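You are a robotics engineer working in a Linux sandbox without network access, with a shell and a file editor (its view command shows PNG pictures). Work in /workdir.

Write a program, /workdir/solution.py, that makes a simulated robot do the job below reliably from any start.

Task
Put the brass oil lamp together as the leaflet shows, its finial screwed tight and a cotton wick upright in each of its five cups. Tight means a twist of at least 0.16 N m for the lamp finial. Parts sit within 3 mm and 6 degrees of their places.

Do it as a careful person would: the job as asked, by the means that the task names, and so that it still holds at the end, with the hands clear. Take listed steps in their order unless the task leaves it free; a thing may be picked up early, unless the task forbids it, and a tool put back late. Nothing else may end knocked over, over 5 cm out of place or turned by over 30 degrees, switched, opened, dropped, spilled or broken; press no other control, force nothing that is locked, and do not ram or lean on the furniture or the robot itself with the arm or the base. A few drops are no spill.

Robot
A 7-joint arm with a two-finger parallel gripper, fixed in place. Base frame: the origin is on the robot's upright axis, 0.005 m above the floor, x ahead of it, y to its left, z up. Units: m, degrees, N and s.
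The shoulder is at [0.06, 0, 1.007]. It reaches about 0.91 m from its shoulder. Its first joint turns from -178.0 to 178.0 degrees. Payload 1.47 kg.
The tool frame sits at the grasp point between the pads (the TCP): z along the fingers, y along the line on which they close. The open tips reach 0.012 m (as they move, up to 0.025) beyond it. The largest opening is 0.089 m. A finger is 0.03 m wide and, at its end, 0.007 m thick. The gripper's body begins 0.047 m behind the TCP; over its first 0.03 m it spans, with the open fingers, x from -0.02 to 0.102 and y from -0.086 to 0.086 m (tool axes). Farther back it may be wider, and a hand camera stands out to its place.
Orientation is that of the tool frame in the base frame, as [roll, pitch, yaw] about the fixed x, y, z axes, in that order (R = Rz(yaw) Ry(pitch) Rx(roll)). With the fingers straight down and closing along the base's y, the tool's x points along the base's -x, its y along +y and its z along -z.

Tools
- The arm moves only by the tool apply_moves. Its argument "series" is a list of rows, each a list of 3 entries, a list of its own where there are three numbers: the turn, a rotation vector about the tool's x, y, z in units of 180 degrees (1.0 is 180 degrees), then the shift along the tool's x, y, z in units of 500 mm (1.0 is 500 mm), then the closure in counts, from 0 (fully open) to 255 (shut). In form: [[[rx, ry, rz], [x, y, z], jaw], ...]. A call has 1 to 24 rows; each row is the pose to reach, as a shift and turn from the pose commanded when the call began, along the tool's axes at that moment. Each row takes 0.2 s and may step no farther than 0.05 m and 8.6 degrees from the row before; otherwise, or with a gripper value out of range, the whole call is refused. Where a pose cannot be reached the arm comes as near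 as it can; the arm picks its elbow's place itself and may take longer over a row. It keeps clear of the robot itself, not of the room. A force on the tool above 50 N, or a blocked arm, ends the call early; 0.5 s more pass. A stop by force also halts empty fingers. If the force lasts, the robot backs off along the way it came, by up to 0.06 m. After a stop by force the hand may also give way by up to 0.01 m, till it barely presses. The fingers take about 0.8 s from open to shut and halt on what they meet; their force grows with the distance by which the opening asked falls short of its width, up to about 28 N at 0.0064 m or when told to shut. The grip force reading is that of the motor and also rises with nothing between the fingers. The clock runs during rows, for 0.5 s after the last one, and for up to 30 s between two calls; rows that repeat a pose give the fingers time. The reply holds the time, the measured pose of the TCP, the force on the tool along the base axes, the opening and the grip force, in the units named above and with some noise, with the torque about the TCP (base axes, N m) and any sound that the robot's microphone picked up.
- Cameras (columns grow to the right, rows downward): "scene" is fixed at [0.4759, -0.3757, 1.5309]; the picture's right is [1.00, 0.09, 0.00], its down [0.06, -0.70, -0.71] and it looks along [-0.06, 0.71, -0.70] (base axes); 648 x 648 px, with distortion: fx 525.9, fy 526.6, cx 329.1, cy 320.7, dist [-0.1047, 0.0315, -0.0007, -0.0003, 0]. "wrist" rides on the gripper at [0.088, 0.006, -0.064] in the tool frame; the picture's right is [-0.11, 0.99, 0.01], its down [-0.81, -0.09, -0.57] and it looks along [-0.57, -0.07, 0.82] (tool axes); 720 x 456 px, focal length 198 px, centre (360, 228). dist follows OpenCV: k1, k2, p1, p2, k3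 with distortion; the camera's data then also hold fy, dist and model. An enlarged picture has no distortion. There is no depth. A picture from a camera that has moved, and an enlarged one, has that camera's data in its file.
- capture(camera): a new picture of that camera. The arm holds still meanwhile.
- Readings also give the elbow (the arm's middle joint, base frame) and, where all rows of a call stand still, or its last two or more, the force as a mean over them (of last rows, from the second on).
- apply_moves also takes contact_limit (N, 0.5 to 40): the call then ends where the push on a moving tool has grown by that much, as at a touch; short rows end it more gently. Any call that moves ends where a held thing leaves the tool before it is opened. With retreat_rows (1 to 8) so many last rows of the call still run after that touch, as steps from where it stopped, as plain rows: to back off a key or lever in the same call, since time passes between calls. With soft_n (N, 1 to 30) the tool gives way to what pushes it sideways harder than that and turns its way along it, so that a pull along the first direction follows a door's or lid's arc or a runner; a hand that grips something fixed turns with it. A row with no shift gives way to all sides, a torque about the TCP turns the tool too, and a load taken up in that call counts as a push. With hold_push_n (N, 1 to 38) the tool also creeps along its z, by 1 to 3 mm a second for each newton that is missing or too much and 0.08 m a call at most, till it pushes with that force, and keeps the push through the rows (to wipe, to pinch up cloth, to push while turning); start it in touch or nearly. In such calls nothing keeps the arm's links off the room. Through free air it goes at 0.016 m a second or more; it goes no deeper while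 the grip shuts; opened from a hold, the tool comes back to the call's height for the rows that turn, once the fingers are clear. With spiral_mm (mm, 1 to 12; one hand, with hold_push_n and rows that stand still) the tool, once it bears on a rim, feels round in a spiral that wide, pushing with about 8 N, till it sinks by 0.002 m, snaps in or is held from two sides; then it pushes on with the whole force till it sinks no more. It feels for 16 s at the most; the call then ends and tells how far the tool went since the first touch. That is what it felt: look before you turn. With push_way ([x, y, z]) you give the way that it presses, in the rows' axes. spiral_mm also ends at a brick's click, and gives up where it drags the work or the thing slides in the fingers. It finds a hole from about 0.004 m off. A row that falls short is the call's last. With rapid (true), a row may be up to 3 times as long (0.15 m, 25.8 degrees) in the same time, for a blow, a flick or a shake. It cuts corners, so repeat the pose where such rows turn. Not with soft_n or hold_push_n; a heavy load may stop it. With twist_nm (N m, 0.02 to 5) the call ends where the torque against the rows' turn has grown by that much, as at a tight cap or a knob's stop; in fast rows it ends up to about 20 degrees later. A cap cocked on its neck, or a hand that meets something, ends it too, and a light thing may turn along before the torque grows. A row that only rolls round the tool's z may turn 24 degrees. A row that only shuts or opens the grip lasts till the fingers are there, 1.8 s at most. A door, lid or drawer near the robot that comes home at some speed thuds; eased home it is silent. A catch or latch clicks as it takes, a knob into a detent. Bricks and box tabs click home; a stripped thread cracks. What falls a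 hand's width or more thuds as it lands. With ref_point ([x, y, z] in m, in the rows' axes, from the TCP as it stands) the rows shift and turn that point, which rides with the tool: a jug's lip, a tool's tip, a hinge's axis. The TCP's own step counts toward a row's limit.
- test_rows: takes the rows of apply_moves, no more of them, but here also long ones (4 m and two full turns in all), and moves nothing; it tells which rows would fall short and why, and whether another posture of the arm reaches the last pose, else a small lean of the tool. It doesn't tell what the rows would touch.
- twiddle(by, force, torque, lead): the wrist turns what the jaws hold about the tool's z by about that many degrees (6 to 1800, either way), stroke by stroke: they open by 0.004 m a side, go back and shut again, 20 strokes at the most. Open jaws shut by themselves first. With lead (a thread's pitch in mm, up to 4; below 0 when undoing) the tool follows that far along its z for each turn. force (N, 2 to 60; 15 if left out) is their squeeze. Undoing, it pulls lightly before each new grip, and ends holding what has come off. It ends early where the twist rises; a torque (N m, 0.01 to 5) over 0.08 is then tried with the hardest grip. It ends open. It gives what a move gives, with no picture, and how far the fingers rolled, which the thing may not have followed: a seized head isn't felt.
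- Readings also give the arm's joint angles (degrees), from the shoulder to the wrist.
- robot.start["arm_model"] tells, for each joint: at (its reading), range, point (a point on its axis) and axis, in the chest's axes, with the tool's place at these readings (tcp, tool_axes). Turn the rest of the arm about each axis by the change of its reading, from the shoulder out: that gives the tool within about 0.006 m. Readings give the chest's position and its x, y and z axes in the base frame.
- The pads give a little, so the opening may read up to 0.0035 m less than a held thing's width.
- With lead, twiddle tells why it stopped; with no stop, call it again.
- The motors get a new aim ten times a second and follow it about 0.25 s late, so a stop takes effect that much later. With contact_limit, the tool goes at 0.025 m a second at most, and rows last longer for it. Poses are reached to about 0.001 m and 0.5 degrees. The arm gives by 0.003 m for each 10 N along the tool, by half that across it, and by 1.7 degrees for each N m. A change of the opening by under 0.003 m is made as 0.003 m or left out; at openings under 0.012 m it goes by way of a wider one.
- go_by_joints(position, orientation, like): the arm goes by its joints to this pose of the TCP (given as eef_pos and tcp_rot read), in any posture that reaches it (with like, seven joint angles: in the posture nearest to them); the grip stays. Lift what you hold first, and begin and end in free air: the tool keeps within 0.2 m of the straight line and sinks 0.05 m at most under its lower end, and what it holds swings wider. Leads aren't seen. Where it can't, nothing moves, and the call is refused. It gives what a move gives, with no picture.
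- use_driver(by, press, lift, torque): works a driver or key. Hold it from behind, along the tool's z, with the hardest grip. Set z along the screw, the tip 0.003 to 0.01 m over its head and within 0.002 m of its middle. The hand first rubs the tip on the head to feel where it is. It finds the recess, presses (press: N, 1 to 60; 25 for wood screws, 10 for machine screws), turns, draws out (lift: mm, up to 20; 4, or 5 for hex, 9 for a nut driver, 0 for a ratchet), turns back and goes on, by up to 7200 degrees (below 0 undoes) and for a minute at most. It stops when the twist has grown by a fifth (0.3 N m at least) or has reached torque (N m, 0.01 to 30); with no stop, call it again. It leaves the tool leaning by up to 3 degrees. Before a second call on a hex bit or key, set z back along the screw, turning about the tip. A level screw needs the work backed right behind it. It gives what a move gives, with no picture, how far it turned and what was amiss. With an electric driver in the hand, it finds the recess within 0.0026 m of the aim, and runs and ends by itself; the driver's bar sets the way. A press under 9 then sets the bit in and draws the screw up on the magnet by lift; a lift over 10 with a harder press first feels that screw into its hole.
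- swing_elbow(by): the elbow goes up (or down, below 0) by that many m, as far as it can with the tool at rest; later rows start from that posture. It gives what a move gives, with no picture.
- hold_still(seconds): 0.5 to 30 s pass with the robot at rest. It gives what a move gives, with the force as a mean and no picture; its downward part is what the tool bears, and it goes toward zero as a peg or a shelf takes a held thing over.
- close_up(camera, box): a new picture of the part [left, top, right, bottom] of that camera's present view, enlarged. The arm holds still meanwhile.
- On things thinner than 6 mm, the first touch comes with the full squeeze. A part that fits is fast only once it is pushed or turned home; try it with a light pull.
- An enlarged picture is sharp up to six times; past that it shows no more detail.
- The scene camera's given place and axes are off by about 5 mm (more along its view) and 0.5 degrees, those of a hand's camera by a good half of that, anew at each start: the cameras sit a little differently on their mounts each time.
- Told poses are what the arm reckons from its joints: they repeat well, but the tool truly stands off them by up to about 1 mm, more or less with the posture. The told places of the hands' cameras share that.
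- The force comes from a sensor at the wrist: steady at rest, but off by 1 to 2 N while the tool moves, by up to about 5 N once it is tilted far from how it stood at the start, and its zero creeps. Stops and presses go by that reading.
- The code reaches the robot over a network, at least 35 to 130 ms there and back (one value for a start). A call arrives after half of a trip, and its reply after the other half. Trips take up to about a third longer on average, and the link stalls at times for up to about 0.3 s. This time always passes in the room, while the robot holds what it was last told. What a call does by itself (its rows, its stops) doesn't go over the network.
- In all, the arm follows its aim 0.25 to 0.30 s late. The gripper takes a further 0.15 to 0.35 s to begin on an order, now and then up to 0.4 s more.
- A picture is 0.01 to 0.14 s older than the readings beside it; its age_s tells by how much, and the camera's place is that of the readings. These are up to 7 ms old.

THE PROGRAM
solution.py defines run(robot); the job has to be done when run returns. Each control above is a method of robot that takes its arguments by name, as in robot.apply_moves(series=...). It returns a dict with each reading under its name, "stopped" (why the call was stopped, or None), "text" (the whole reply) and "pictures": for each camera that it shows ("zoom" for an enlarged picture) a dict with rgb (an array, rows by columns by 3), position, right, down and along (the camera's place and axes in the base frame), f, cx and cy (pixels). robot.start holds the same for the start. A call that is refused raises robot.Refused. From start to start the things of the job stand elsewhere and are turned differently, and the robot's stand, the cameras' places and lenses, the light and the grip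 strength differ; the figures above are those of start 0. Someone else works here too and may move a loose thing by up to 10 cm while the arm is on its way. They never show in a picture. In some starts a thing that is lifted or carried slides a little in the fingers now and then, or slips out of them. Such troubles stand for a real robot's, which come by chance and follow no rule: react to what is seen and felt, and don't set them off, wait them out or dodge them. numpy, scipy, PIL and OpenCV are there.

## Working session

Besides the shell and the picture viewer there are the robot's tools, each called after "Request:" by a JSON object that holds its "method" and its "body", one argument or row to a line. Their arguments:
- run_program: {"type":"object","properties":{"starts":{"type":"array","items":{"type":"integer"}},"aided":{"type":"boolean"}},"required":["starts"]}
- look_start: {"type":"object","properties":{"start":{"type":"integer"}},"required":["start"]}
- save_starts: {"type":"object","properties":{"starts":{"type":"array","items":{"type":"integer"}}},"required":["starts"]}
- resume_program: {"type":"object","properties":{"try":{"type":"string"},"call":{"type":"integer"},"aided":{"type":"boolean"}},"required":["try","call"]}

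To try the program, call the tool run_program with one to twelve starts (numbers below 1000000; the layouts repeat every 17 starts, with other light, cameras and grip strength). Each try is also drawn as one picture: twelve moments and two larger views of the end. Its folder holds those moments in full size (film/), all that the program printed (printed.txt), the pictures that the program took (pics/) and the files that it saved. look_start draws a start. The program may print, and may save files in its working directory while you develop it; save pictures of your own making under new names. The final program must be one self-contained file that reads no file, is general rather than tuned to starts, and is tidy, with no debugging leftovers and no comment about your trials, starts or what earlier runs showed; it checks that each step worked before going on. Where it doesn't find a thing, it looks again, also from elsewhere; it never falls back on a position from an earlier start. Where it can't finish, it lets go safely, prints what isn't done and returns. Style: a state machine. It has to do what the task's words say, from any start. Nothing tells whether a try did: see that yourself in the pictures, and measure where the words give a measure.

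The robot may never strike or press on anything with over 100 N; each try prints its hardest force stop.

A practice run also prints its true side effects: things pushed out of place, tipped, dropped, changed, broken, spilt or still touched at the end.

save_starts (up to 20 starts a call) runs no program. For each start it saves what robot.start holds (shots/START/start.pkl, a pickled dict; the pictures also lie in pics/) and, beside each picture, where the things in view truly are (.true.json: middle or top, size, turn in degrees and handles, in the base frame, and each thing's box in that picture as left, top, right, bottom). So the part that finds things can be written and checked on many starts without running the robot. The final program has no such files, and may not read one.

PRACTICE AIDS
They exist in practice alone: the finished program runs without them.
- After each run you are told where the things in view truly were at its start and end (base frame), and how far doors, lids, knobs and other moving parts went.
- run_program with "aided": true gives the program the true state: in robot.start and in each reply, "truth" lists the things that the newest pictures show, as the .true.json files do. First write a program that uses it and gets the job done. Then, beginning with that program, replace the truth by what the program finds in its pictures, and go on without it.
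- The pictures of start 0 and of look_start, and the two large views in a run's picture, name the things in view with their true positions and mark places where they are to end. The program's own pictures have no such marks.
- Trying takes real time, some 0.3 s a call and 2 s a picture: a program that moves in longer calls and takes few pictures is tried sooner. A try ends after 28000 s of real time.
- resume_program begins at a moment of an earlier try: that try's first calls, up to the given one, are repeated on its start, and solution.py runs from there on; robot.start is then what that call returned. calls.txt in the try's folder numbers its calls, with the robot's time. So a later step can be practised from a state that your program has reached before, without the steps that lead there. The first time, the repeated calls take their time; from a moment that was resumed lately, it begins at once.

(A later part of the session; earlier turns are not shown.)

```bash
cd /workdir && cat src/e_arm.py src/f_plan.py
```

```text
# ---------------------------------------------------------------- the arm

class Setback(Exception):
    """A step did not work out; the job looks again and retries."""


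def pose_of(reading):
    return Pose(np.array(reading["eef_pos"], float),
                Rotation.from_euler("xyz", reading["tcp_rot"], degrees=True).as_matrix())


class Kinematics:
    """The arm's model, solved with the elbow kept up."""

    def __init__(self, start):
        model, chest = start["arm_model"], np.array(start["chest position"])
        self.zero = np.radians(model["at"])
        self.points, self.axes = np.array(model["point"]) + chest, unit(model["axis"])
        self.tool = Pose(np.array(model["tcp"]) + chest, pose_of(start).R)
        tool, points = self.forward(np.zeros(7))
        self.shoulder = points[1]
        self.upper_arm, self.forearm = points[3] - points[1], points[5] - points[3]
        self.wrist = tool.into(points[5])

    def bearing(self, point):
        return np.arctan2(point[..., 1] - self.shoulder[1], point[..., 0] - self.shoulder[0])

    def reach(self, point):
        return norm((point - self.shoulder)[..., :2])

    def forward(self, joints):
        """The tool's pose and a point on each joint's axis."""
        R, shift, points = np.eye(3), np.zeros(3), []
        for point, axis, angle in zip(self.points, self.axes, joints - self.zero):
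            points.append(R @ point + shift)
            R = R @ turn(axis * angle)
            shift = points[-1] - R @ point
        return Pose(shift, R) @ self.tool, np.array(points)

    def postures(self, poses, near=None):
        """For each pose of the tool: joint angles, their strain (infinite if out of reach) and points
        along wrist and forearm. It takes the most relaxed posture, or the one closest to near."""
        p = np.array([pose.p for pose in poses])[:, None]
        x, y, z = np.array([pose.R for pose in poses]).transpose(2, 0, 1)[:, :, None]
        j7 = np.radians(np.arange(-165.5, 166, 3))[:, None]
        hinge = -np.sin(j7) * x - np.cos(j7) * y
        wrist = p + self.wrist[2] * z + self.wrist[0] * (np.cos(j7) * x - np.sin(j7) * y)
        a, b, c = norm(self.upper_arm), norm(self.forearm), norm(wrist - self.shoulder)
        slope = np.arctan2(self.reach(wrist), wrist[..., 2] - self.shoulder[2])
        j1 = self.bearing(wrist)
        j2 = slope - np.arccos(np.clip((a * a + c * c - b * b) / (2 * a * c), -1, 1))
        pitch = slope + np.arccos(np.clip((b * b + c * c - a * a) / (2 * b * c), -1, 1))
        j2, pitch = j2 - np.arctan2(*self.upper_arm[::2]), pitch - np.arctan2(*self.forearm[::2])
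        along = np.dstack([np.sin(pitch) * np.cos(j1), np.sin(pitch) * np.sin(j1), np.cos(pitch)])
        level = np.dstack([-np.sin(j1), np.cos(j1), 0 * j1])
        j5 = np.arctan2(dot(np.cross(level, hinge), along), dot(level, hinge))
        j6 = np.arctan2(dot(np.cross(along, z), hinge), dot(along, z))
        joints = np.dstack([j1, j2, 0 * j1, pitch - j2, j5, j6, 0 * j1 + j7.T])
        skew = dot(along, hinge)
        solved = np.pad(skew[:, 1:] * skew[:, :-1] <= 0, ((0, 0), (0, 1)))
        strain = np.where(solved, self.strain(joints), np.inf)
        rank = strain if near is None else norm(joints - np.reshape(near, (-1, 1, 7))) + 1e-3 * strain
        best = np.arange(len(p)), rank.argmin(1)
        wrist, hinge, along = wrist[best], hinge[best], along[best]
        links = [wrist + side * hinge for side in (-0.035, 0.035)] + [wrist - k * 0.06 * along for k in range(5)]
        return joints[best], strain[best], np.stack(links, 1)

    @staticmethod
    def strain(joints):
        """Grows as the wrist nears its limits or the arm is stretched out or folded up."""
        j1, j2, _, j4, j5, j6, j7 = np.moveaxis(np.degrees(joints), -1, 0)
        allowed = (abs(j1) < 165) & (abs(j2) < 105) & (j4 > 38) & (j4 < 165) & (abs(j5) < 160) & (j6 > -80) & (j6 < 150)
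        return np.where(allowed, (j5 / 120) ** 4 + (j7 / 135) ** 6 + (np.maximum(60 - j4, 0) / 20) ** 2
                        + (np.maximum(j4 - 145, 0) / 12) ** 2 + np.exp(-(j6 / 20) ** 2), np.inf)


class Arm:
    """Moves the robot to poses in the base frame and takes pictures."""

    def __init__(self, robot):
        self.robot, self.reading = robot, robot.start
        self.model = Kinematics(robot.start)
        self.aim, self.jaw = self.pose, 0
        self.lens = View.of(robot.start["pictures"]["wrist"])
        self.told_mount = self.pose.inverse() @ self.lens.pose
        self.mount_error = Pose(np.zeros(3))

    @property
    def pose(self):
        return pose_of(self.reading)

    @property
    def joints(self):
        return np.radians(self.reading["joint angles"])

    @property
    def opening(self):
        return self.reading["opening"]

    @property
    def mount(self):
        return self.told_mount @ self.mount_error

    def call(self, control, **arguments):
        try:
            reply = getattr(self.robot, control)(**arguments)
        except self.robot.Refused as refusal:
            raise Setback(f"{control} was refused: {refusal}") from refusal
        if "eef_pos" in reply:
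            self.reading = {**self.reading, **reply}
        return reply

    def rows(self, poses):
        steps = [self.aim.inverse() @ pose for pose in poses]
        return [[(turn_vector(step.R) / np.pi).tolist(), (step.p / 0.5).tolist(), self.jaw] for step in steps]

    def follow(self, poses, **options):
        """Runs through the poses, one a row. Returns False if a touch ended the move."""
        for first in range(0, len(poses), 24):
            batch = poses[first:first + 24]
            reply = self.call("apply_moves", series=self.rows(batch), **options)
            short = "out of reach" in reply["text"]
            self.aim = self.pose if reply["stopped"] or short or "hold_push_n" in options else batch[-1]
            if reply["stopped"]:
                return False
            if short:
                raise Setback("a pose is out of reach")
        return True

    @staticmethod
    def paced(path, speed):
        """The rows that run along a path of poses at that speed."""
        rows = np.cumsum([0] + [max(norm(b.p - a.p) / (0.2 * speed), norm(turn_vector(a.R.T @ b.R)) / (8 * DEG), 1e-6)
                                for a, b in zip(path, path[1:])])
        marks = np.interp(np.linspace(0, rows[-1], int(rows[-1]) + 2)[1:-1], rows, np.arange(len(path)))
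        return [path[int(mark)].toward(path[int(mark) + 1], mark % 1) for mark in marks] + [path[-1]]

    def move(self, *path, speed=0.2):
        if not self.follow(self.paced([self.aim, *path], speed) + [path[-1]]):
            raise Setback(f"a move ended early: {self.reading['stopped']}")

    def feel(self, goal, force, speed=0.025):
        """Moves slowly toward goal; returns False if it touched something first."""
        return self.follow(self.paced([self.aim, goal], speed), contact_limit=force)

    def swing_to(self, goal, joints):
        reply = self.call("go_by_joints", position=goal.p.tolist(), like=np.degrees(joints).tolist(),
                          orientation=Rotation.from_matrix(goal.R).as_euler("xyz", degrees=True).tolist())
        self.aim = self.pose if reply["stopped"] else goal
        if reply["stopped"]:
            raise Setback("the arm met something")

    def set_opening(self, opening):
        self.jaw = int(np.clip(round(255 * (1 - opening / FULL_OPENING)), 0, 255))
        self.follow([self.aim])

    def rest(self):
        """Waits for a moment; returns the mean force on the tool."""
        reply = self.call("hold_still", seconds=0.5)
        return np.array(reply.get("mean force", reply["contact_force"]))

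    def hand_view(self, picture):
        view = View.of(picture)
        return replace(view, pose=view.pose @ self.mount_error, tool=view.pose @ self.told_mount.inverse(),
                       opening=self.opening)

    def wide_view(self):
        return self.hand_view(self.call("capture", camera="wrist")["pictures"]["wrist"])

    def enlarged(self, middle, zoom):
        half = self.lens.size / 2 / zoom
        middle = np.clip(middle, half, self.lens.size - half)
        box = np.concatenate([middle - half, middle + half]).round().astype(int).tolist()
        return self.hand_view(self.call("close_up", camera="wrist", box=box)["pictures"]["zoom"])

    def photograph(self, points, margin, least_zoom=1.3):
        """An enlarged hand picture of the points and a margin round them, pieced together if need be."""
        lens = replace(self.lens, pose=self.pose @ self.mount)
        around = unit([step for step in itertools.product((-1, 0, 1), repeat=3) if any(step)])
        pixels = lens.project((np.reshape(points, (-1, 1, 3)) + margin * around).reshape(-1, 3))
        low, high = np.clip([pixels.min(0), pixels.max(0)], 0, lens.size)
        span = np.maximum(high - low, 1)
        counts = np.ceil(span * least_zoom / lens.size).astype(int)
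        zoom = min(6, 0.95 * (counts * lens.size / span).min())
        tiles = [self.enlarged(low + span * np.add(cell, 0.5) / counts, zoom) for cell in np.ndindex(*counts)]
        if len(tiles) == 1:
            return tiles[0]
        zoom = min(zoom, 4)
        return stitched(tiles, replace(tiles[0], focal=lens.focal * zoom, centre=(lens.centre - low) * zoom), span * zoom)

    def viewpoint(self, eye, target, azimuth=None):
        """The tool's pose that puts the camera at eye with the target clear of the fingers."""
        azimuth = self.model.bearing(eye) if azimuth is None else azimuth
        sight = target - eye
        R = tool_axes(azimuth, 17 * DEG + np.arctan2(sight @ heading(azimuth), -sight[2]))
        return Pose(eye - R @ self.mount.p, R)


# ---------------------------------------------------------------- choosing grips

class Terrain:
    """Heights of the given point clouds round a place. The hand comes and goes vertically,
    so where it clears these heights, its whole way is clear."""
    CELL = 1.5 * MM
    MARGINS = np.array([3, 6, 9, 15, 24, 39, 60]) * MM

    def __init__(self, clouds, centre, floor, radius=0.42):
        self.origin, self.side = centre[:2] - radius, int(2 * radius / self.CELL)
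        heights = np.full((self.side, self.side), floor, np.float32)
        for cloud in clouds:
            cloud = cloud[abs(cloud - centre)[:, :2].max(1) < radius - self.MARGINS[-1] - 3 * self.CELL]
            np.maximum.at(heights.ravel(), self._cells(cloud), cloud[:, 2].astype(np.float32))
        self.levels = []
        for growth in np.diff(self.MARGINS, prepend=0):
            heights = cv2.dilate(heights, disc(2 * round(growth / self.CELL) + 1))
            self.levels.append(heights.ravel())

    def _cells(self, points):
        cells = np.clip((points[..., :2] - self.origin) / self.CELL, 0, self.side - 1).astype(np.int32)
        return cells[..., 0] * self.side + cells[..., 1]

    def room(self, points, gap):
        """For each set of points, the widest sideways margin within which they stay gap above everything."""
        cells, z = self._cells(points), (points[..., 2] - gap).astype(np.float32)
        room = np.zeros(points.shape[:-2])
        for margin, heights in zip(self.MARGINS, self.levels):
            clear = (heights[cells] <= z).all(-1)
            if not clear.any():
                break
            room = np.where(clear, margin, room)
        return room


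@dataclass(frozen=True, eq=False)
class Grip:
    held: Thing                # the thing in the tool frame
    width: float
    cost: float

    @property
    def wide(self):
        return min(FULL_OPENING, self.width + 17 * MM)

    @property
    def loose(self):
        return min(FULL_OPENING, self.width + 10 * MM)

    def tool(self, thing, roll):
        return thing.pose @ Pose(np.zeros(3), turn(UP * roll)) @ self.held.pose.inverse()


@dataclass(frozen=True, eq=False)
class Site:
    """Where the hand takes or leaves a thing, and the arm's posture high above that."""
    thing: Thing
    tool: Pose
    joints: np.ndarray
    cost: float


@lru_cache(None)
def hand_at(millimetres):
    return Hand(millimetres * MM)


def grips_for(thing, goal, sill):
    """Sound ways to hold a thing with its axis between the pads. The pads stay above what it lies on,
    and at the goal they stay more than sill above its lowest point."""
    heights, radii = thing.shape.silhouette * thing.scale
    x, depth = (v.ravel() * MM for v in np.meshgrid(np.arange(-14, 15, 2), np.arange(-1, 20, 0.5)))
    for band, lean in itertools.product(thing.shape.bands, np.arange(-170, 181, 10) * DEG):
        low, high, width = np.array(band) * MM * thing.scale
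        R = tool_axes(0, lean).T
        pad, half = Hand(width).boxes[0]
        places = np.column_stack([x, 0 * x, fingertip(width) - depth]) - R[:, 2] * (low + high) / 2
        spare = np.inf
        for tilt, least in ((thing.tilt, 0), (goal.tilt, sill)):
            slant = min((np.angle(np.exp(1j * (lean + side * tilt))) for side in (1, -1)), key=lambda a: abs(a - 0.3))
            up = tool_axes(0, slant)[2]
            lowest = places @ up + (thing.shape.cloud @ R.T @ up).min() * thing.scale
            spare = np.minimum(spare, pad.p @ up - half @ abs(up) - lowest - least if -65 < slant / DEG < 105 else 0)
        if spare.max() < 2 * MM:
            continue

        def inset(points):
            return (half[::2] - abs(points[:, ::2] + (places - pad.p)[:, None, ::2])).min(-1)

        bulge = np.flatnonzero(radii > width / 2 + 0.4 * MM)[::2]
        chords = np.sqrt(radii[bulge] ** 2 - width ** 2 / 4) * np.linspace(-1, 1, 15)[:, None]
        wider = (chords[..., None] * R[:, 0] + np.outer(heights[bulge], R[:, 2])).reshape(-1, 3)
        straight = heights[(heights >= low) & (heights <= high) & (radii > width / 2 - 0.4 * MM)]
        insets = inset(np.outer(straight, R[:, 2]))
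        span = np.where(insets > 0.5 * MM, straight, 0).max(1) - np.where(insets > 0.5 * MM, straight, 1).min(1)
        sound = (inset(wider) < -0.8 * MM).all(1) & (insets.max(1) > 3 * MM) & (span > 3 * MM) & (spare > 2 * MM)
        cost = (4 / np.clip(insets.max(1) / MM, 1, 11) + 6 / np.clip(span / MM, 1, 12) + 0.3 * (lean / 1.6) ** 2
                + abs(x) * 5 + 0.3 / np.clip(spare / MM, 1, 6))
        for k in {np.where(choice, cost, np.inf).argmin()
                  for choice in (sound, sound & (spare > 5 * MM), sound & (x * np.sign(lean) < -9 * MM)) if choice.any()}:
            yield Grip(thing.at(Pose(places[k], R)), width, cost[k])


class Planner:
    """Finds a grip with which the hand can take a thing and leave it at a goal without touching anything else."""
    ROLLS = np.arange(0, 360, 12) * DEG

    def __init__(self, model, table):
        self.model, self.table = model, table

    def aloft(self, tool, held=None):
        """The same pose at the height where the hand and what it holds pass over everything."""
        points = np.vstack([hand_at(30).fingers, hand_at(30).body] + ([held.cloud] if held else []))
        return tool.at_height(self.table.ceiling + 25 * MM - (points @ tool.R[2]).min())

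    def site(self, grip, thing, terrain, opening, coming_from, rolls=ROLLS):
        """The best way for the hand, opened that far, to be at thing with this grip; None if there is none."""
        tools = np.array([grip.tool(thing, roll) for roll in rolls])
        costs = np.zeros(len(tools))
        shut, hand = hand_at(round(grip.width / MM)), hand_at(round(opening / MM))
        for points, gap, least in ((shut.fingers, MM, 3 * MM), (hand.body, 5 * MM, 6 * MM), (hand.fingers, MM, 3 * MM)):
            room = terrain.room(np.array([tool.out(points) for tool in tools]), gap)
            tools, costs = tools[room >= least], (costs + (least + 2 * MM) / (room + 4 * MM))[room >= least]
            if not len(tools):
                return None
        rises = [self.aloft(tool, grip.held).p - tool.p for tool in tools]
        joints, strain, links = self.model.postures(tools)
        for share in (0, 0.25, 0.5, 0.75, 1):
            lower = joints
            joints, more, links = self.model.postures([t.shifted(share * r) for t, r in zip(tools, rises)], lower)
            usable = (abs(joints - lower).max(1) < 35 * DEG) & (terrain.room(links, 55 * MM) >= 60 * MM)
            strain = np.where(usable, np.maximum(strain, more), np.inf)
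        costs += strain + 0.12 * norm((joints - coming_from)[:, 4:])
        best = costs.argmin()
        return Site(thing, tools[best], joints[best], costs[best]) if costs[best] < np.inf else None

    def route(self, start, start_joints, goal, goal_joints, held):
        """Rows of a sweep round the shoulder, aloft, that ends in the given posture; None if there is none."""
        share = np.linspace(0, 1, 25)
        bearings, reaches = (np.interp(share, (0, 1), measure(np.array([start.p, goal.p])))
                             for measure in (self.model.bearing, self.model.reach))
        near = start_joints + share[:, None] * (goal_joints - start_joints)
        least = np.angle(complex(*goal.R[:2, 1]) * complex(*start.R[:2, 1]).conjugate())
        best, lowest = None, np.inf
        for spin, detour in itertools.product((least, least - np.copysign(2 * np.pi, least)),
                                              (0, -0.06, 0.06, -0.12, 0.12, -0.2, 0.2, -0.28)):
            unspun = Pose(goal.p, turn(-UP * spin) @ goal.R)
            poses = []
            for s, bearing, reach in zip(share, bearings, reaches + detour * np.sin(np.pi * share)):
                between = start.toward(unspun, s)
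                pose = Pose(self.model.shoulder + reach * heading(bearing), turn(UP * spin * s) @ between.R)
                poses.append(pose.at_height(max(between.p[2], self.aloft(pose, held).p[2])))
            joints, strain, _ = self.model.postures(poses[1:-1], near[1:-1])
            jump = abs(np.diff([start_joints, *joints, goal_joints], axis=0)[:, 3:]).max()
            cost = strain.mean() + 3 * abs(detour) + 0.2 * abs(spin) + jump
            if jump < 40 * DEG and cost < lowest:
                best, lowest = [start, *poses[1:-1], goal], cost
        return best

    def stopovers(self, start, goal, held, depth=3):
        """Postures between two others such that swinging from one to the next keeps the hand aloft."""
        middle = (start + goal) / 2
        first, pose, last = (self.model.forward(joints)[0] for joints in (start, middle, goal))
        sag = self.aloft(pose, held).p[2] - pose.p[2]
        if depth == 0 or (sag < 8 * MM and norm(pose.p - (first.p + last.p) / 2) < 0.12
                          and abs(goal - start)[4:6].max() < 90 * DEG):
            return []
        while self.aloft(pose, held).p[2] + 0.01 * depth > pose.p[2] and middle[1] > -60 * DEG:
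            middle[1] -= DEG
            pose = self.model.forward(middle)[0]
        return self.stopovers(start, middle, held, depth - 1) + [middle] + self.stopovers(middle, goal, held, depth - 1)

    def plan(self, thing, goals, joints, sill=0.0, accept=lambda grip: True):
        """The cheapest (grip, site to take it, site to leave it), or None."""
        here = self.table.terrain(thing.middle, without=thing)
        ends = [(goal, self.table.terrain(goal.middle, without=thing)) for goal in goals]
        starts = [thing, thing.flipped()] if thing.shape.reversible else [thing]
        best, lowest = None, np.inf
        for grip in sorted(filter(accept, grips_for(thing, goals[0], sill)), key=lambda grip: grip.cost):
            if grip.cost + 1 > lowest:
                break
            take = cheapest(self.site(grip, start, here, grip.wide, joints) for start in starts)
            if take and grip.cost + take.cost < lowest:
                leave = cheapest(self.site(grip, goal, there, grip.loose, take.joints) for goal, there in ends)
                if leave and grip.cost + take.cost + leave.cost < lowest:
                    best, lowest = (grip, take, leave), grip.cost + take.cost + leave.cost
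        return best


def cheapest(sites):
    return min(filter(None, sites), key=lambda site: site.cost, default=None)
```

```bash
cd /workdir && cat src/g_table.py src/h_find.py src/i_scout.py
```

```text
# ---------------------------------------------------------------- what is known of the table

def overlap(a, b):
    """Whether two things would take up the same space."""
    if norm(a.middle - b.middle) > a.extent + b.extent:
        return False
    small, large = sorted((a, b), key=lambda thing: thing.extent)
    points = large.pose.into(small.cloud + 0.3 * (small.middle - small.cloud)) / large.scale
    return np.mean(norm(points[:, :2]) < np.interp(points[:, 2], *large.shape.silhouette, 0, 0)) > 0.1


class Table:
    def __init__(self, foot, shoulder):
        self.foot, self.boards, self.leaflet = foot, [], None
        self.loose = []            # things that lie about
        self.phantoms = []         # things that a closer look did not confirm
        self.mounted = []          # things on the lamp, in the foot's frame
        self.column = Lathe([(0, -100), (65, -100), (65, 60), (0, 60)], shoulder / MM).cloud(4 * MM)

    @property
    def z(self):
        return self.foot.pose.p[2]

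    @property
    def scale(self):
        return self.foot.scale

    @property
    def lamp(self):
        return [self.foot] + [thing.at(self.foot.pose @ thing.pose) for thing in self.mounted]

    def clouds(self, without=None):
        clouds = [item.cloud for item in self.boards + self.lamp + self.loose if item is not without]
        if self.leaflet:
            clouds += [self.leaflet.cloud + 12 * MM * heading(k * 90 * DEG) for k in range(4)]
        return clouds

    @property
    def ceiling(self):
        leaflet = self.leaflet.corners[:, 2].max() if self.leaflet else self.z + 0.29
        return max(leaflet, *(thing.top[2] for thing in self.lamp))

    def terrain(self, centre, without=None):
        return Terrain(self.clouds(without) + [self.column], centre, self.z)

    def could_hold(self, thing):
        """Whether a thing can be there: not afloat, not in the leaflet's stand and not in another thing."""
        forward = unit(self.leaflet.pose.R[:, 2] * [1, 1, 0])
        offset = thing.middle - self.leaflet.points([0, -1])
        in_stand = abs(offset @ self.leaflet.pose.R[:, 0]) < self.leaflet.half[0] + 6 * MM and offset @ forward < 6 * MM
        return (not in_stand and -7 * MM < thing.cloud[:, 2].min() - self.z < 20 * MM
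                and not any(overlap(thing, other) for other in self.loose + self.phantoms))

    def level(self, point):
        """The height of the surface under a point."""
        return max([self.z] + [board.pose.p[2] for board in self.boards if board.inset(point) > 0])


# ---------------------------------------------------------------- finding things in pictures

BOARD_HALF = np.array([0.121, 0.150])
BOARD_THICKNESS = 12 * MM
LEAFLET_HALF = np.array([0.2, 0.1433])
LEAFLET_SLOPE = 60 * DEG
LEAFLET_RULING = (*((-0.96, y, 0.96, y) for y in (0.796, 0.213, -0.372, -0.954)),
                  *((x, -0.954, x, 0.796) for x in (-0.96, -0.48, 0.96)),
                  *((x, -0.372, x, 0.796) for x in (0, 0.48)), (0.24, -0.954, 0.24, -0.372))
STEM_ICONS = ((-0.052, 0.735), (0.428, 0.735), (0.908, 0.735), (-0.532, 0.151), (-0.052, 0.151))
ICON_ELEVATION = 32 * DEG
SURE = 0.5                     # support that leaves no doubt
LIKELY = 0.36                  # support that chance does not give
FAINT = 0.2                    # support that is worth a closer look


def find_foot(guess, views, span):
    step = max(span / 50, 3 * MM)
    guess = sweep(guess, views[:1], span, step)
    sized = (sweep(replace(guess, scale=scale), views[:1], 4 * step, 2 * MM) for scale in np.arange(0.86, 1.15, 0.02))
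    return likeliest(fit(foot, views, 3 * MM, shift=(0.02, 0.02, 0), tilt=0.01, size=0.05, slack=0)
                     for foot in likeliest(sized, 5))


def refit_board(board, views, reach=4 * MM):
    return fit(board, views, reach, shift=(0.03, 0.03, 0), tilt=(0, 0, 0.3), size=0.1)


def find_boards(table, view):
    """The boards round the foot that the table does not list yet."""
    boards = list(table.boards)
    guesses = [likeliest(sweep(Slab(Pose(place, turn(UP * yaw)), BOARD_HALF), [view], 0.17, 10 * MM)
                         for yaw in np.arange(0, 180, 6) * DEG)
               for place in ring(table.foot.pose.p + UP * BOARD_THICKNESS, 0.29)[::2]]
    for board in likeliest((refit_board(refit_board(guess, [view], 15 * MM), [view]) for guess in guesses), 6):
        wooden = sample(view.warmth, view.project(board.cloud)[None]).mean() > 0.8
        if board.support > SURE and wooden and all(other.inset(board.middle) < -0.08 for other in boards):
            boards.append(board)
    return boards[len(table.boards):]


def find_leaflet(table, view, place, facing):
    """What looks most like the leaflet within 0.3 m of place, turned roughly toward that azimuth."""
    def standing(place, R, size):
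        height = table.z + 2 * MM + size * LEAFLET_HALF[1] * np.sin(LEAFLET_SLOPE)
        return Slab(Pose(place, R).at_height(height), size * LEAFLET_HALF, LEAFLET_RULING, pale=True)

    turns = (turn(UP * (facing + yaw)) @ turn([LEAFLET_SLOPE, 0, 0]) for yaw in np.arange(40, 141, 4) * DEG)
    guesses = likeliest((sweep(standing(place, R, 1), [view], 0.3, 6 * MM) for R in turns), 3)
    guesses = likeliest((sweep(standing(guess.middle, guess.pose.R, size), [view], 0.02, 2 * MM)
                         for guess in guesses for size in np.arange(0.92, 1.09, 0.02)), 8)
    return likeliest(refit_leaflet(guess, view) for guess in guesses)


def refit_leaflet(leaflet, view):
    return fit(leaflet, [view], 4 * MM, shift=(0.03, 0.03, MM), tilt=(0, 0, 0.3), size=0.01)


def outline_widths(mask):
    """The widths of a figure at even steps from top to bottom, as shares of its height."""
    widths = mask.sum(1)[mask.any(1)]
    return np.interp(np.linspace(0.03, 0.97, 24), np.linspace(0, 1, len(widths)), widths) / len(widths)


def read_stem_order(leaflet, view):
    """The stem's parts in the order of the leaflet's icons, or None if these aren't clear."""
    x, y = np.meshgrid(np.linspace(-1, 1, 240), np.linspace(1, -1, 240))
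    icons, drawings = [], []
    for icon in STEM_ICONS:
        window = view.project(leaflet.points(icon + np.dstack([x, y]) * 14 * MM / leaflet.half))
        red, _, blue = cv2.split(cv2.GaussianBlur(sample(view.rgb, window).astype(np.float32), (0, 0), 1.5))
        yellow = red - blue
        labels, _ = ndimage.label(yellow > np.percentile(yellow, [30, 95]).mean())
        if not labels.any():
            return None
        icons.append(outline_widths(ndimage.binary_fill_holes(labels == np.bincount(labels[labels > 0]).argmax())))
    for shape in STEM:
        heights, radii = shape.silhouette / 0.06
        depths = (y[..., None] - heights * np.cos(ICON_ELEVATION)) / np.sin(ICON_ELEVATION)
        drawings.append(outline_widths((np.hypot(x[..., None], depths) < radii).any(2)))
    mismatch = ((np.array(icons)[:, None] - drawings) ** 2).mean(2)
    steps, parts = linear_sum_assignment(mismatch)
    TRACE("icons", mismatch)
    return [STEM[part] for part in parts] if mismatch[steps, parts].max() < 0.03 else None


def blobs(view, size):
    """Pixels with edges of all directions close by, and how clear the faintest of these are."""
    maps = cv2.dilate(view.edge_maps(0), np.ones((size, size), np.uint8))[::2, ::2]
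    clarity = cv2.GaussianBlur(np.sort(maps, 2)[..., :3].mean(2) / 255, (0, 0), size / 6)
    rows, columns = np.nonzero((clarity > 0.7) & (clarity >= cv2.dilate(clarity, disc(size // 2))))
    return zip(2 * np.column_stack([columns, rows]), clarity[rows, columns])


def poses_at(thing, place, tilts):
    """A thing resting at place in every way that it can with these tilts."""
    for tilt in np.radians(tilts):
        if tilt <= np.pi / 2 or not thing.shape.reversible:
            count = 1 + int(18 * np.sin(tilt))
            for azimuth in np.arange(count) * 2 * np.pi / count:
                yield from rolls_of(thing.resting(place, tilt, azimuth))


def rolls_of(thing):
    """The turns of a thing about its own axis that look different."""
    return [thing.at(thing.pose @ Pose(np.zeros(3), turn(UP * roll)))
            for roll in np.arange(0, 72, 8 if thing.shape is DISH else 72) * DEG]


def recognise(guesses, views, span, known, lifts=(0.0, BOARD_THICKNESS)):
    """The guess that the pictures bear out best, moved to its place."""
    near = [thing for thing in known if norm(thing.middle - guesses[0].middle) < thing.radius + 0.17]
    swept = likeliest((sweep(guess, views, span + 0.7 * guess.radius, 3 * MM, lifts, near) for guess in guesses), 99)
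    tried = swept[:3] + [guess for k, guess in enumerate(swept) if k > 2 and guess.support > 0.8 * swept[0].support
                         and sum(other.shape is guess.shape for other in swept[:k]) < 2]
    best = likeliest(fit(sweep(guess, views, 3 * MM, MM, np.arange(-6, 7, 2) * MM), views, hidden_by=near, in_sight=0.5)
                     for guess in tried)
    best = fit(best, views, 1.5 * MM, hidden_by=near, in_sight=0.5)
    easily_mimicked = best.pale and best.tilt > 30 * DEG
    return replace(best, support=best.support * (0.8 if easily_mimicked else 1.0))


@dataclass(eq=False)
class Spot:
    """A place where one of two views shows something, and what that seems to be."""
    place: np.ndarray
    clarity: float
    view: View
    views: list
    thing: Thing = None

    @property
    def support(self):
        return self.thing.support if self.thing else 0.0

    def explained_by(self, things):
        around = ring(self.place, 7 * MM)
        return any(np.any(thing.crossings(around, unit(self.view.pose.p - around)), 0).mean() > 0.5 for thing in things)


def find_spots(table, views, centre, radius):
    spots = [Spot(view.on_level(pixel, table.z + 22 * MM), clarity, view, views) for view in views
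             for pixel, clarity in blobs(view, int(24 * MM * view.focal[0] / norm(centre - view.pose.p)))]
    return [spot for spot in spots
            if norm(spot.place - centre) < radius and all(view.shows(spot.place[None])[0] for view in views)]


def name_spots(table, spots, wanted):
    """Adds the wanted shapes to the table's loose things as far as they are at the spots. Plain
    cases are settled first; odd poses and faint outlines count only for what is then still missing."""
    wanted = list(wanted)

    def examine(spot, odd):
        known = table.lamp + table.loose + [table.leaflet]
        place = np.append(spot.place[:2], table.z)
        guesses = [] if spot.explained_by(known) else [
            guess for shape in dict.fromkeys(wanted)
            for guess in poses_at(Thing(shape, Pose(place), table.scale), place, shape.odd_tilts if odd else shape.tilts)]
        if guesses:
            thing = recognise(guesses, spot.views, 14 * MM, known)
            TRACE(spot, thing, odd)
            if table.could_hold(thing) and (not spot.thing or spot.thing.shape not in wanted
                                            or thing.support > 1.15 * spot.support):
                spot.thing = thing

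    def settle(spot, least):
        if spot.support > least and spot.thing.shape in wanted and table.could_hold(spot.thing):
            table.loose.append(spot.thing)
            wanted.remove(spot.thing.shape)

    spots = sorted(spots, key=lambda spot: -spot.clarity)
    for odd in (False, True):
        for spot in spots:
            if not odd or spot.clarity > 0.85 or spot.support > LIKELY:
                examine(spot, odd)
                settle(spot, SURE)
    for spot in likeliest(spots, len(spots)):
        settle(spot, LIKELY)


# ---------------------------------------------------------------- getting about and looking

ROUGH_TABLE_HEIGHT = 0.74      # of an ordinary table; it only aims the first look
PARTS = STEM + (DISH, FINIAL) + (WICK,) * len(CUP_PLACES)


class Mover:
    """Takes the hand, and what it holds, from place to place over the top of everything."""

    def __init__(self, arm, table):
        self.arm, self.planner = arm, Planner(arm.model, table)
        self.held = None           # the thing in the fingers, in the tool frame

    def rise(self):
        above = self.planner.aloft(self.arm.aim, self.held)
        if above.p[2] > self.arm.aim.p[2] + 2 * MM:
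            self.arm.move(above)

    def travel(self, tool, joints=None):
        arm = self.arm
        if joints is None:
            (joints,), (strain,), _ = arm.model.postures([tool])
            if strain == np.inf:
                raise Setback("a pose is out of reach")
        self.rise()
        route = self.held and self.planner.route(arm.aim, arm.joints, tool, joints, self.held)
        if route:
            arm.move(*route[1:])
            return
        for stopover in self.planner.stopovers(arm.joints, joints, self.held):
            arm.swing_to(arm.model.forward(stopover)[0], stopover)
        arm.swing_to(tool, joints)

    def look_from(self, eye, target, azimuth=None):
        tool = self.arm.viewpoint(eye, target, azimuth)
        self.travel(tool.at_height(max(tool.p[2], self.planner.aloft(tool, self.held).p[2])))
        self.arm.rest()


class Scout:
    """Looks round with the empty hand and keeps the table up to date."""

    def __init__(self, mover, table):
        self.mover, self.arm, self.model, self.table = mover, mover.arm, mover.arm.model, table

    def axes_at(self, point):
        """The level directions away from the shoulder and to the left of that."""
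        bearing = self.model.bearing(point)
        return heading(bearing), heading(bearing + 90 * DEG)

    def overviews(self):
        """Wide pictures of the table: the scene camera's, then the hand's from ever other places."""
        yield View.of(self.arm.call("capture", camera="scene")["pictures"]["scene"])
        for bearing in np.radians([20, -20, 60, -60]):
            eye = Pose(self.model.shoulder + 0.48 * heading(bearing)).at_height(self.table.z + 0.55).p
            self.mover.look_from(eye, eye - UP)
            yield self.arm.wide_view()

    def sight_foot(self, guess, offset, azimuth):
        """Looks at the foot from that offset; returns it as seen and the views."""
        base = guess.pose.p
        self.mover.look_from(base + offset, base + 0.1 * UP, self.model.bearing(base) + azimuth)
        views = [self.arm.photograph(ring(base, guess.radius), 0.035), self.arm.photograph(guess.top, 0.04)]
        foot = fit(find_foot(guess, views, 0.04), views, 1.5 * MM, tilt=0.01, slack=0)
        TRACE("foot", foot, views)
        return foot, views

    def measure_foot(self):
        """Finds the foot. Seen from all round it gives the table's height, the parts' size and the camera's mount."""
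        for view in self.overviews():
            foot = find_foot(Thing(FOOT, Pose(view.on_level(view.centre, self.table.z)), 1.0), [view], 0.5)
            left, sightings = self.axes_at(foot.middle)[1], []
            for height, aside, azimuth in ((0.38, 0.2, 90), (0.44, 0.26, 0), (0.44, -0.26, 0),
                                           (0.38, -0.2, -90), (0.42, 0.16, -90)):
                if foot.support > FAINT:
                    foot, views = self.sight_foot(foot, height * UP + aside * left, azimuth * DEG)
                    sightings += [(foot, views)] * (foot.support > LIKELY)
            if len(sightings) == 5:
                self.table.foot, self.arm.mount_error = fit_mount(sightings)
                return
        raise Setback("the lamp's foot isn't to be seen")

    def read_leaflet(self):
        """Finds the leaflet and returns the stem's parts in its order."""
        base = self.table.foot.pose.p
        for aside in np.radians([0, 35, -35, 70, -70]):
            azimuth = self.model.bearing(base) + aside
            place = base + 0.3 * heading(azimuth)
            self.mover.look_from(base + 0.5 * UP, place + 0.08 * UP, azimuth)
            wide = self.arm.wide_view()
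            leaflet = find_leaflet(self.table, wide, place, azimuth + np.pi)
            TRACE("leafwide", leaflet, [wide])
            view = self.arm.photograph(leaflet.corners, 0.01, least_zoom=4)
            leaflet = refit_leaflet(leaflet, view)
            TRACE("leaflet", leaflet, [view])
            order = leaflet.support > SURE and read_stem_order(leaflet, view)
            if order:
                self.table.leaflet = leaflet
                return order
        raise Setback("the leaflet can't be read")

    def find_boards(self):
        base = self.table.foot.pose.p
        out, left = self.axes_at(base)
        for aside in (0, 0.2, -0.2):
            if len(self.table.boards) < 2:
                self.mover.look_from(base + aside * left + 0.56 * UP - 0.04 * out, base + aside * left)
                self.table.boards += find_boards(self.table, self.arm.wide_view())

    def two_views(self, centre, radius, height=0.42, base=0.26):
        """Sharp pictures of a circle round centre from two sides."""
        out, left = self.axes_at(centre)
        reach = self.model.reach(centre)
        eyes = [centre + (np.clip(reach, 0.42, 0.58) - reach) * out + side * base * left + height * UP
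                for side in (0.5, -0.5)]
        views = []
        for eye in sorted(eyes, key=lambda eye: norm(eye - self.arm.pose.p)):
            self.mover.look_from(eye, centre)
            views.append(self.arm.photograph(ring(centre, radius), 0.01, least_zoom=5))
        return views

    def survey(self, centres, radius):
        """Takes stock anew of the loose things round these places."""
        table, spots = self.table, []
        for centre in sorted(centres, key=lambda centre: norm(centre - self.arm.pose.p)):
            centre = np.append(centre[:2], table.z)
            views = self.two_views(centre, radius)
            TRACE("pano", (centre, radius), views)
            table.boards = [refit_board(board, views) if norm(board.corners - centre).max() < radius else board
                            for board in table.boards]
            table.loose = [thing for thing in table.loose if norm(thing.middle - centre) > radius - thing.extent]
            spots += find_spots(table, views, centre, radius)
        name_spots(table, spots, self.missing())

    def missing(self):
        listed = Counter(thing.shape for thing in self.table.loose + self.table.mounted)
        return list((Counter(PARTS) - listed).elements())
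```

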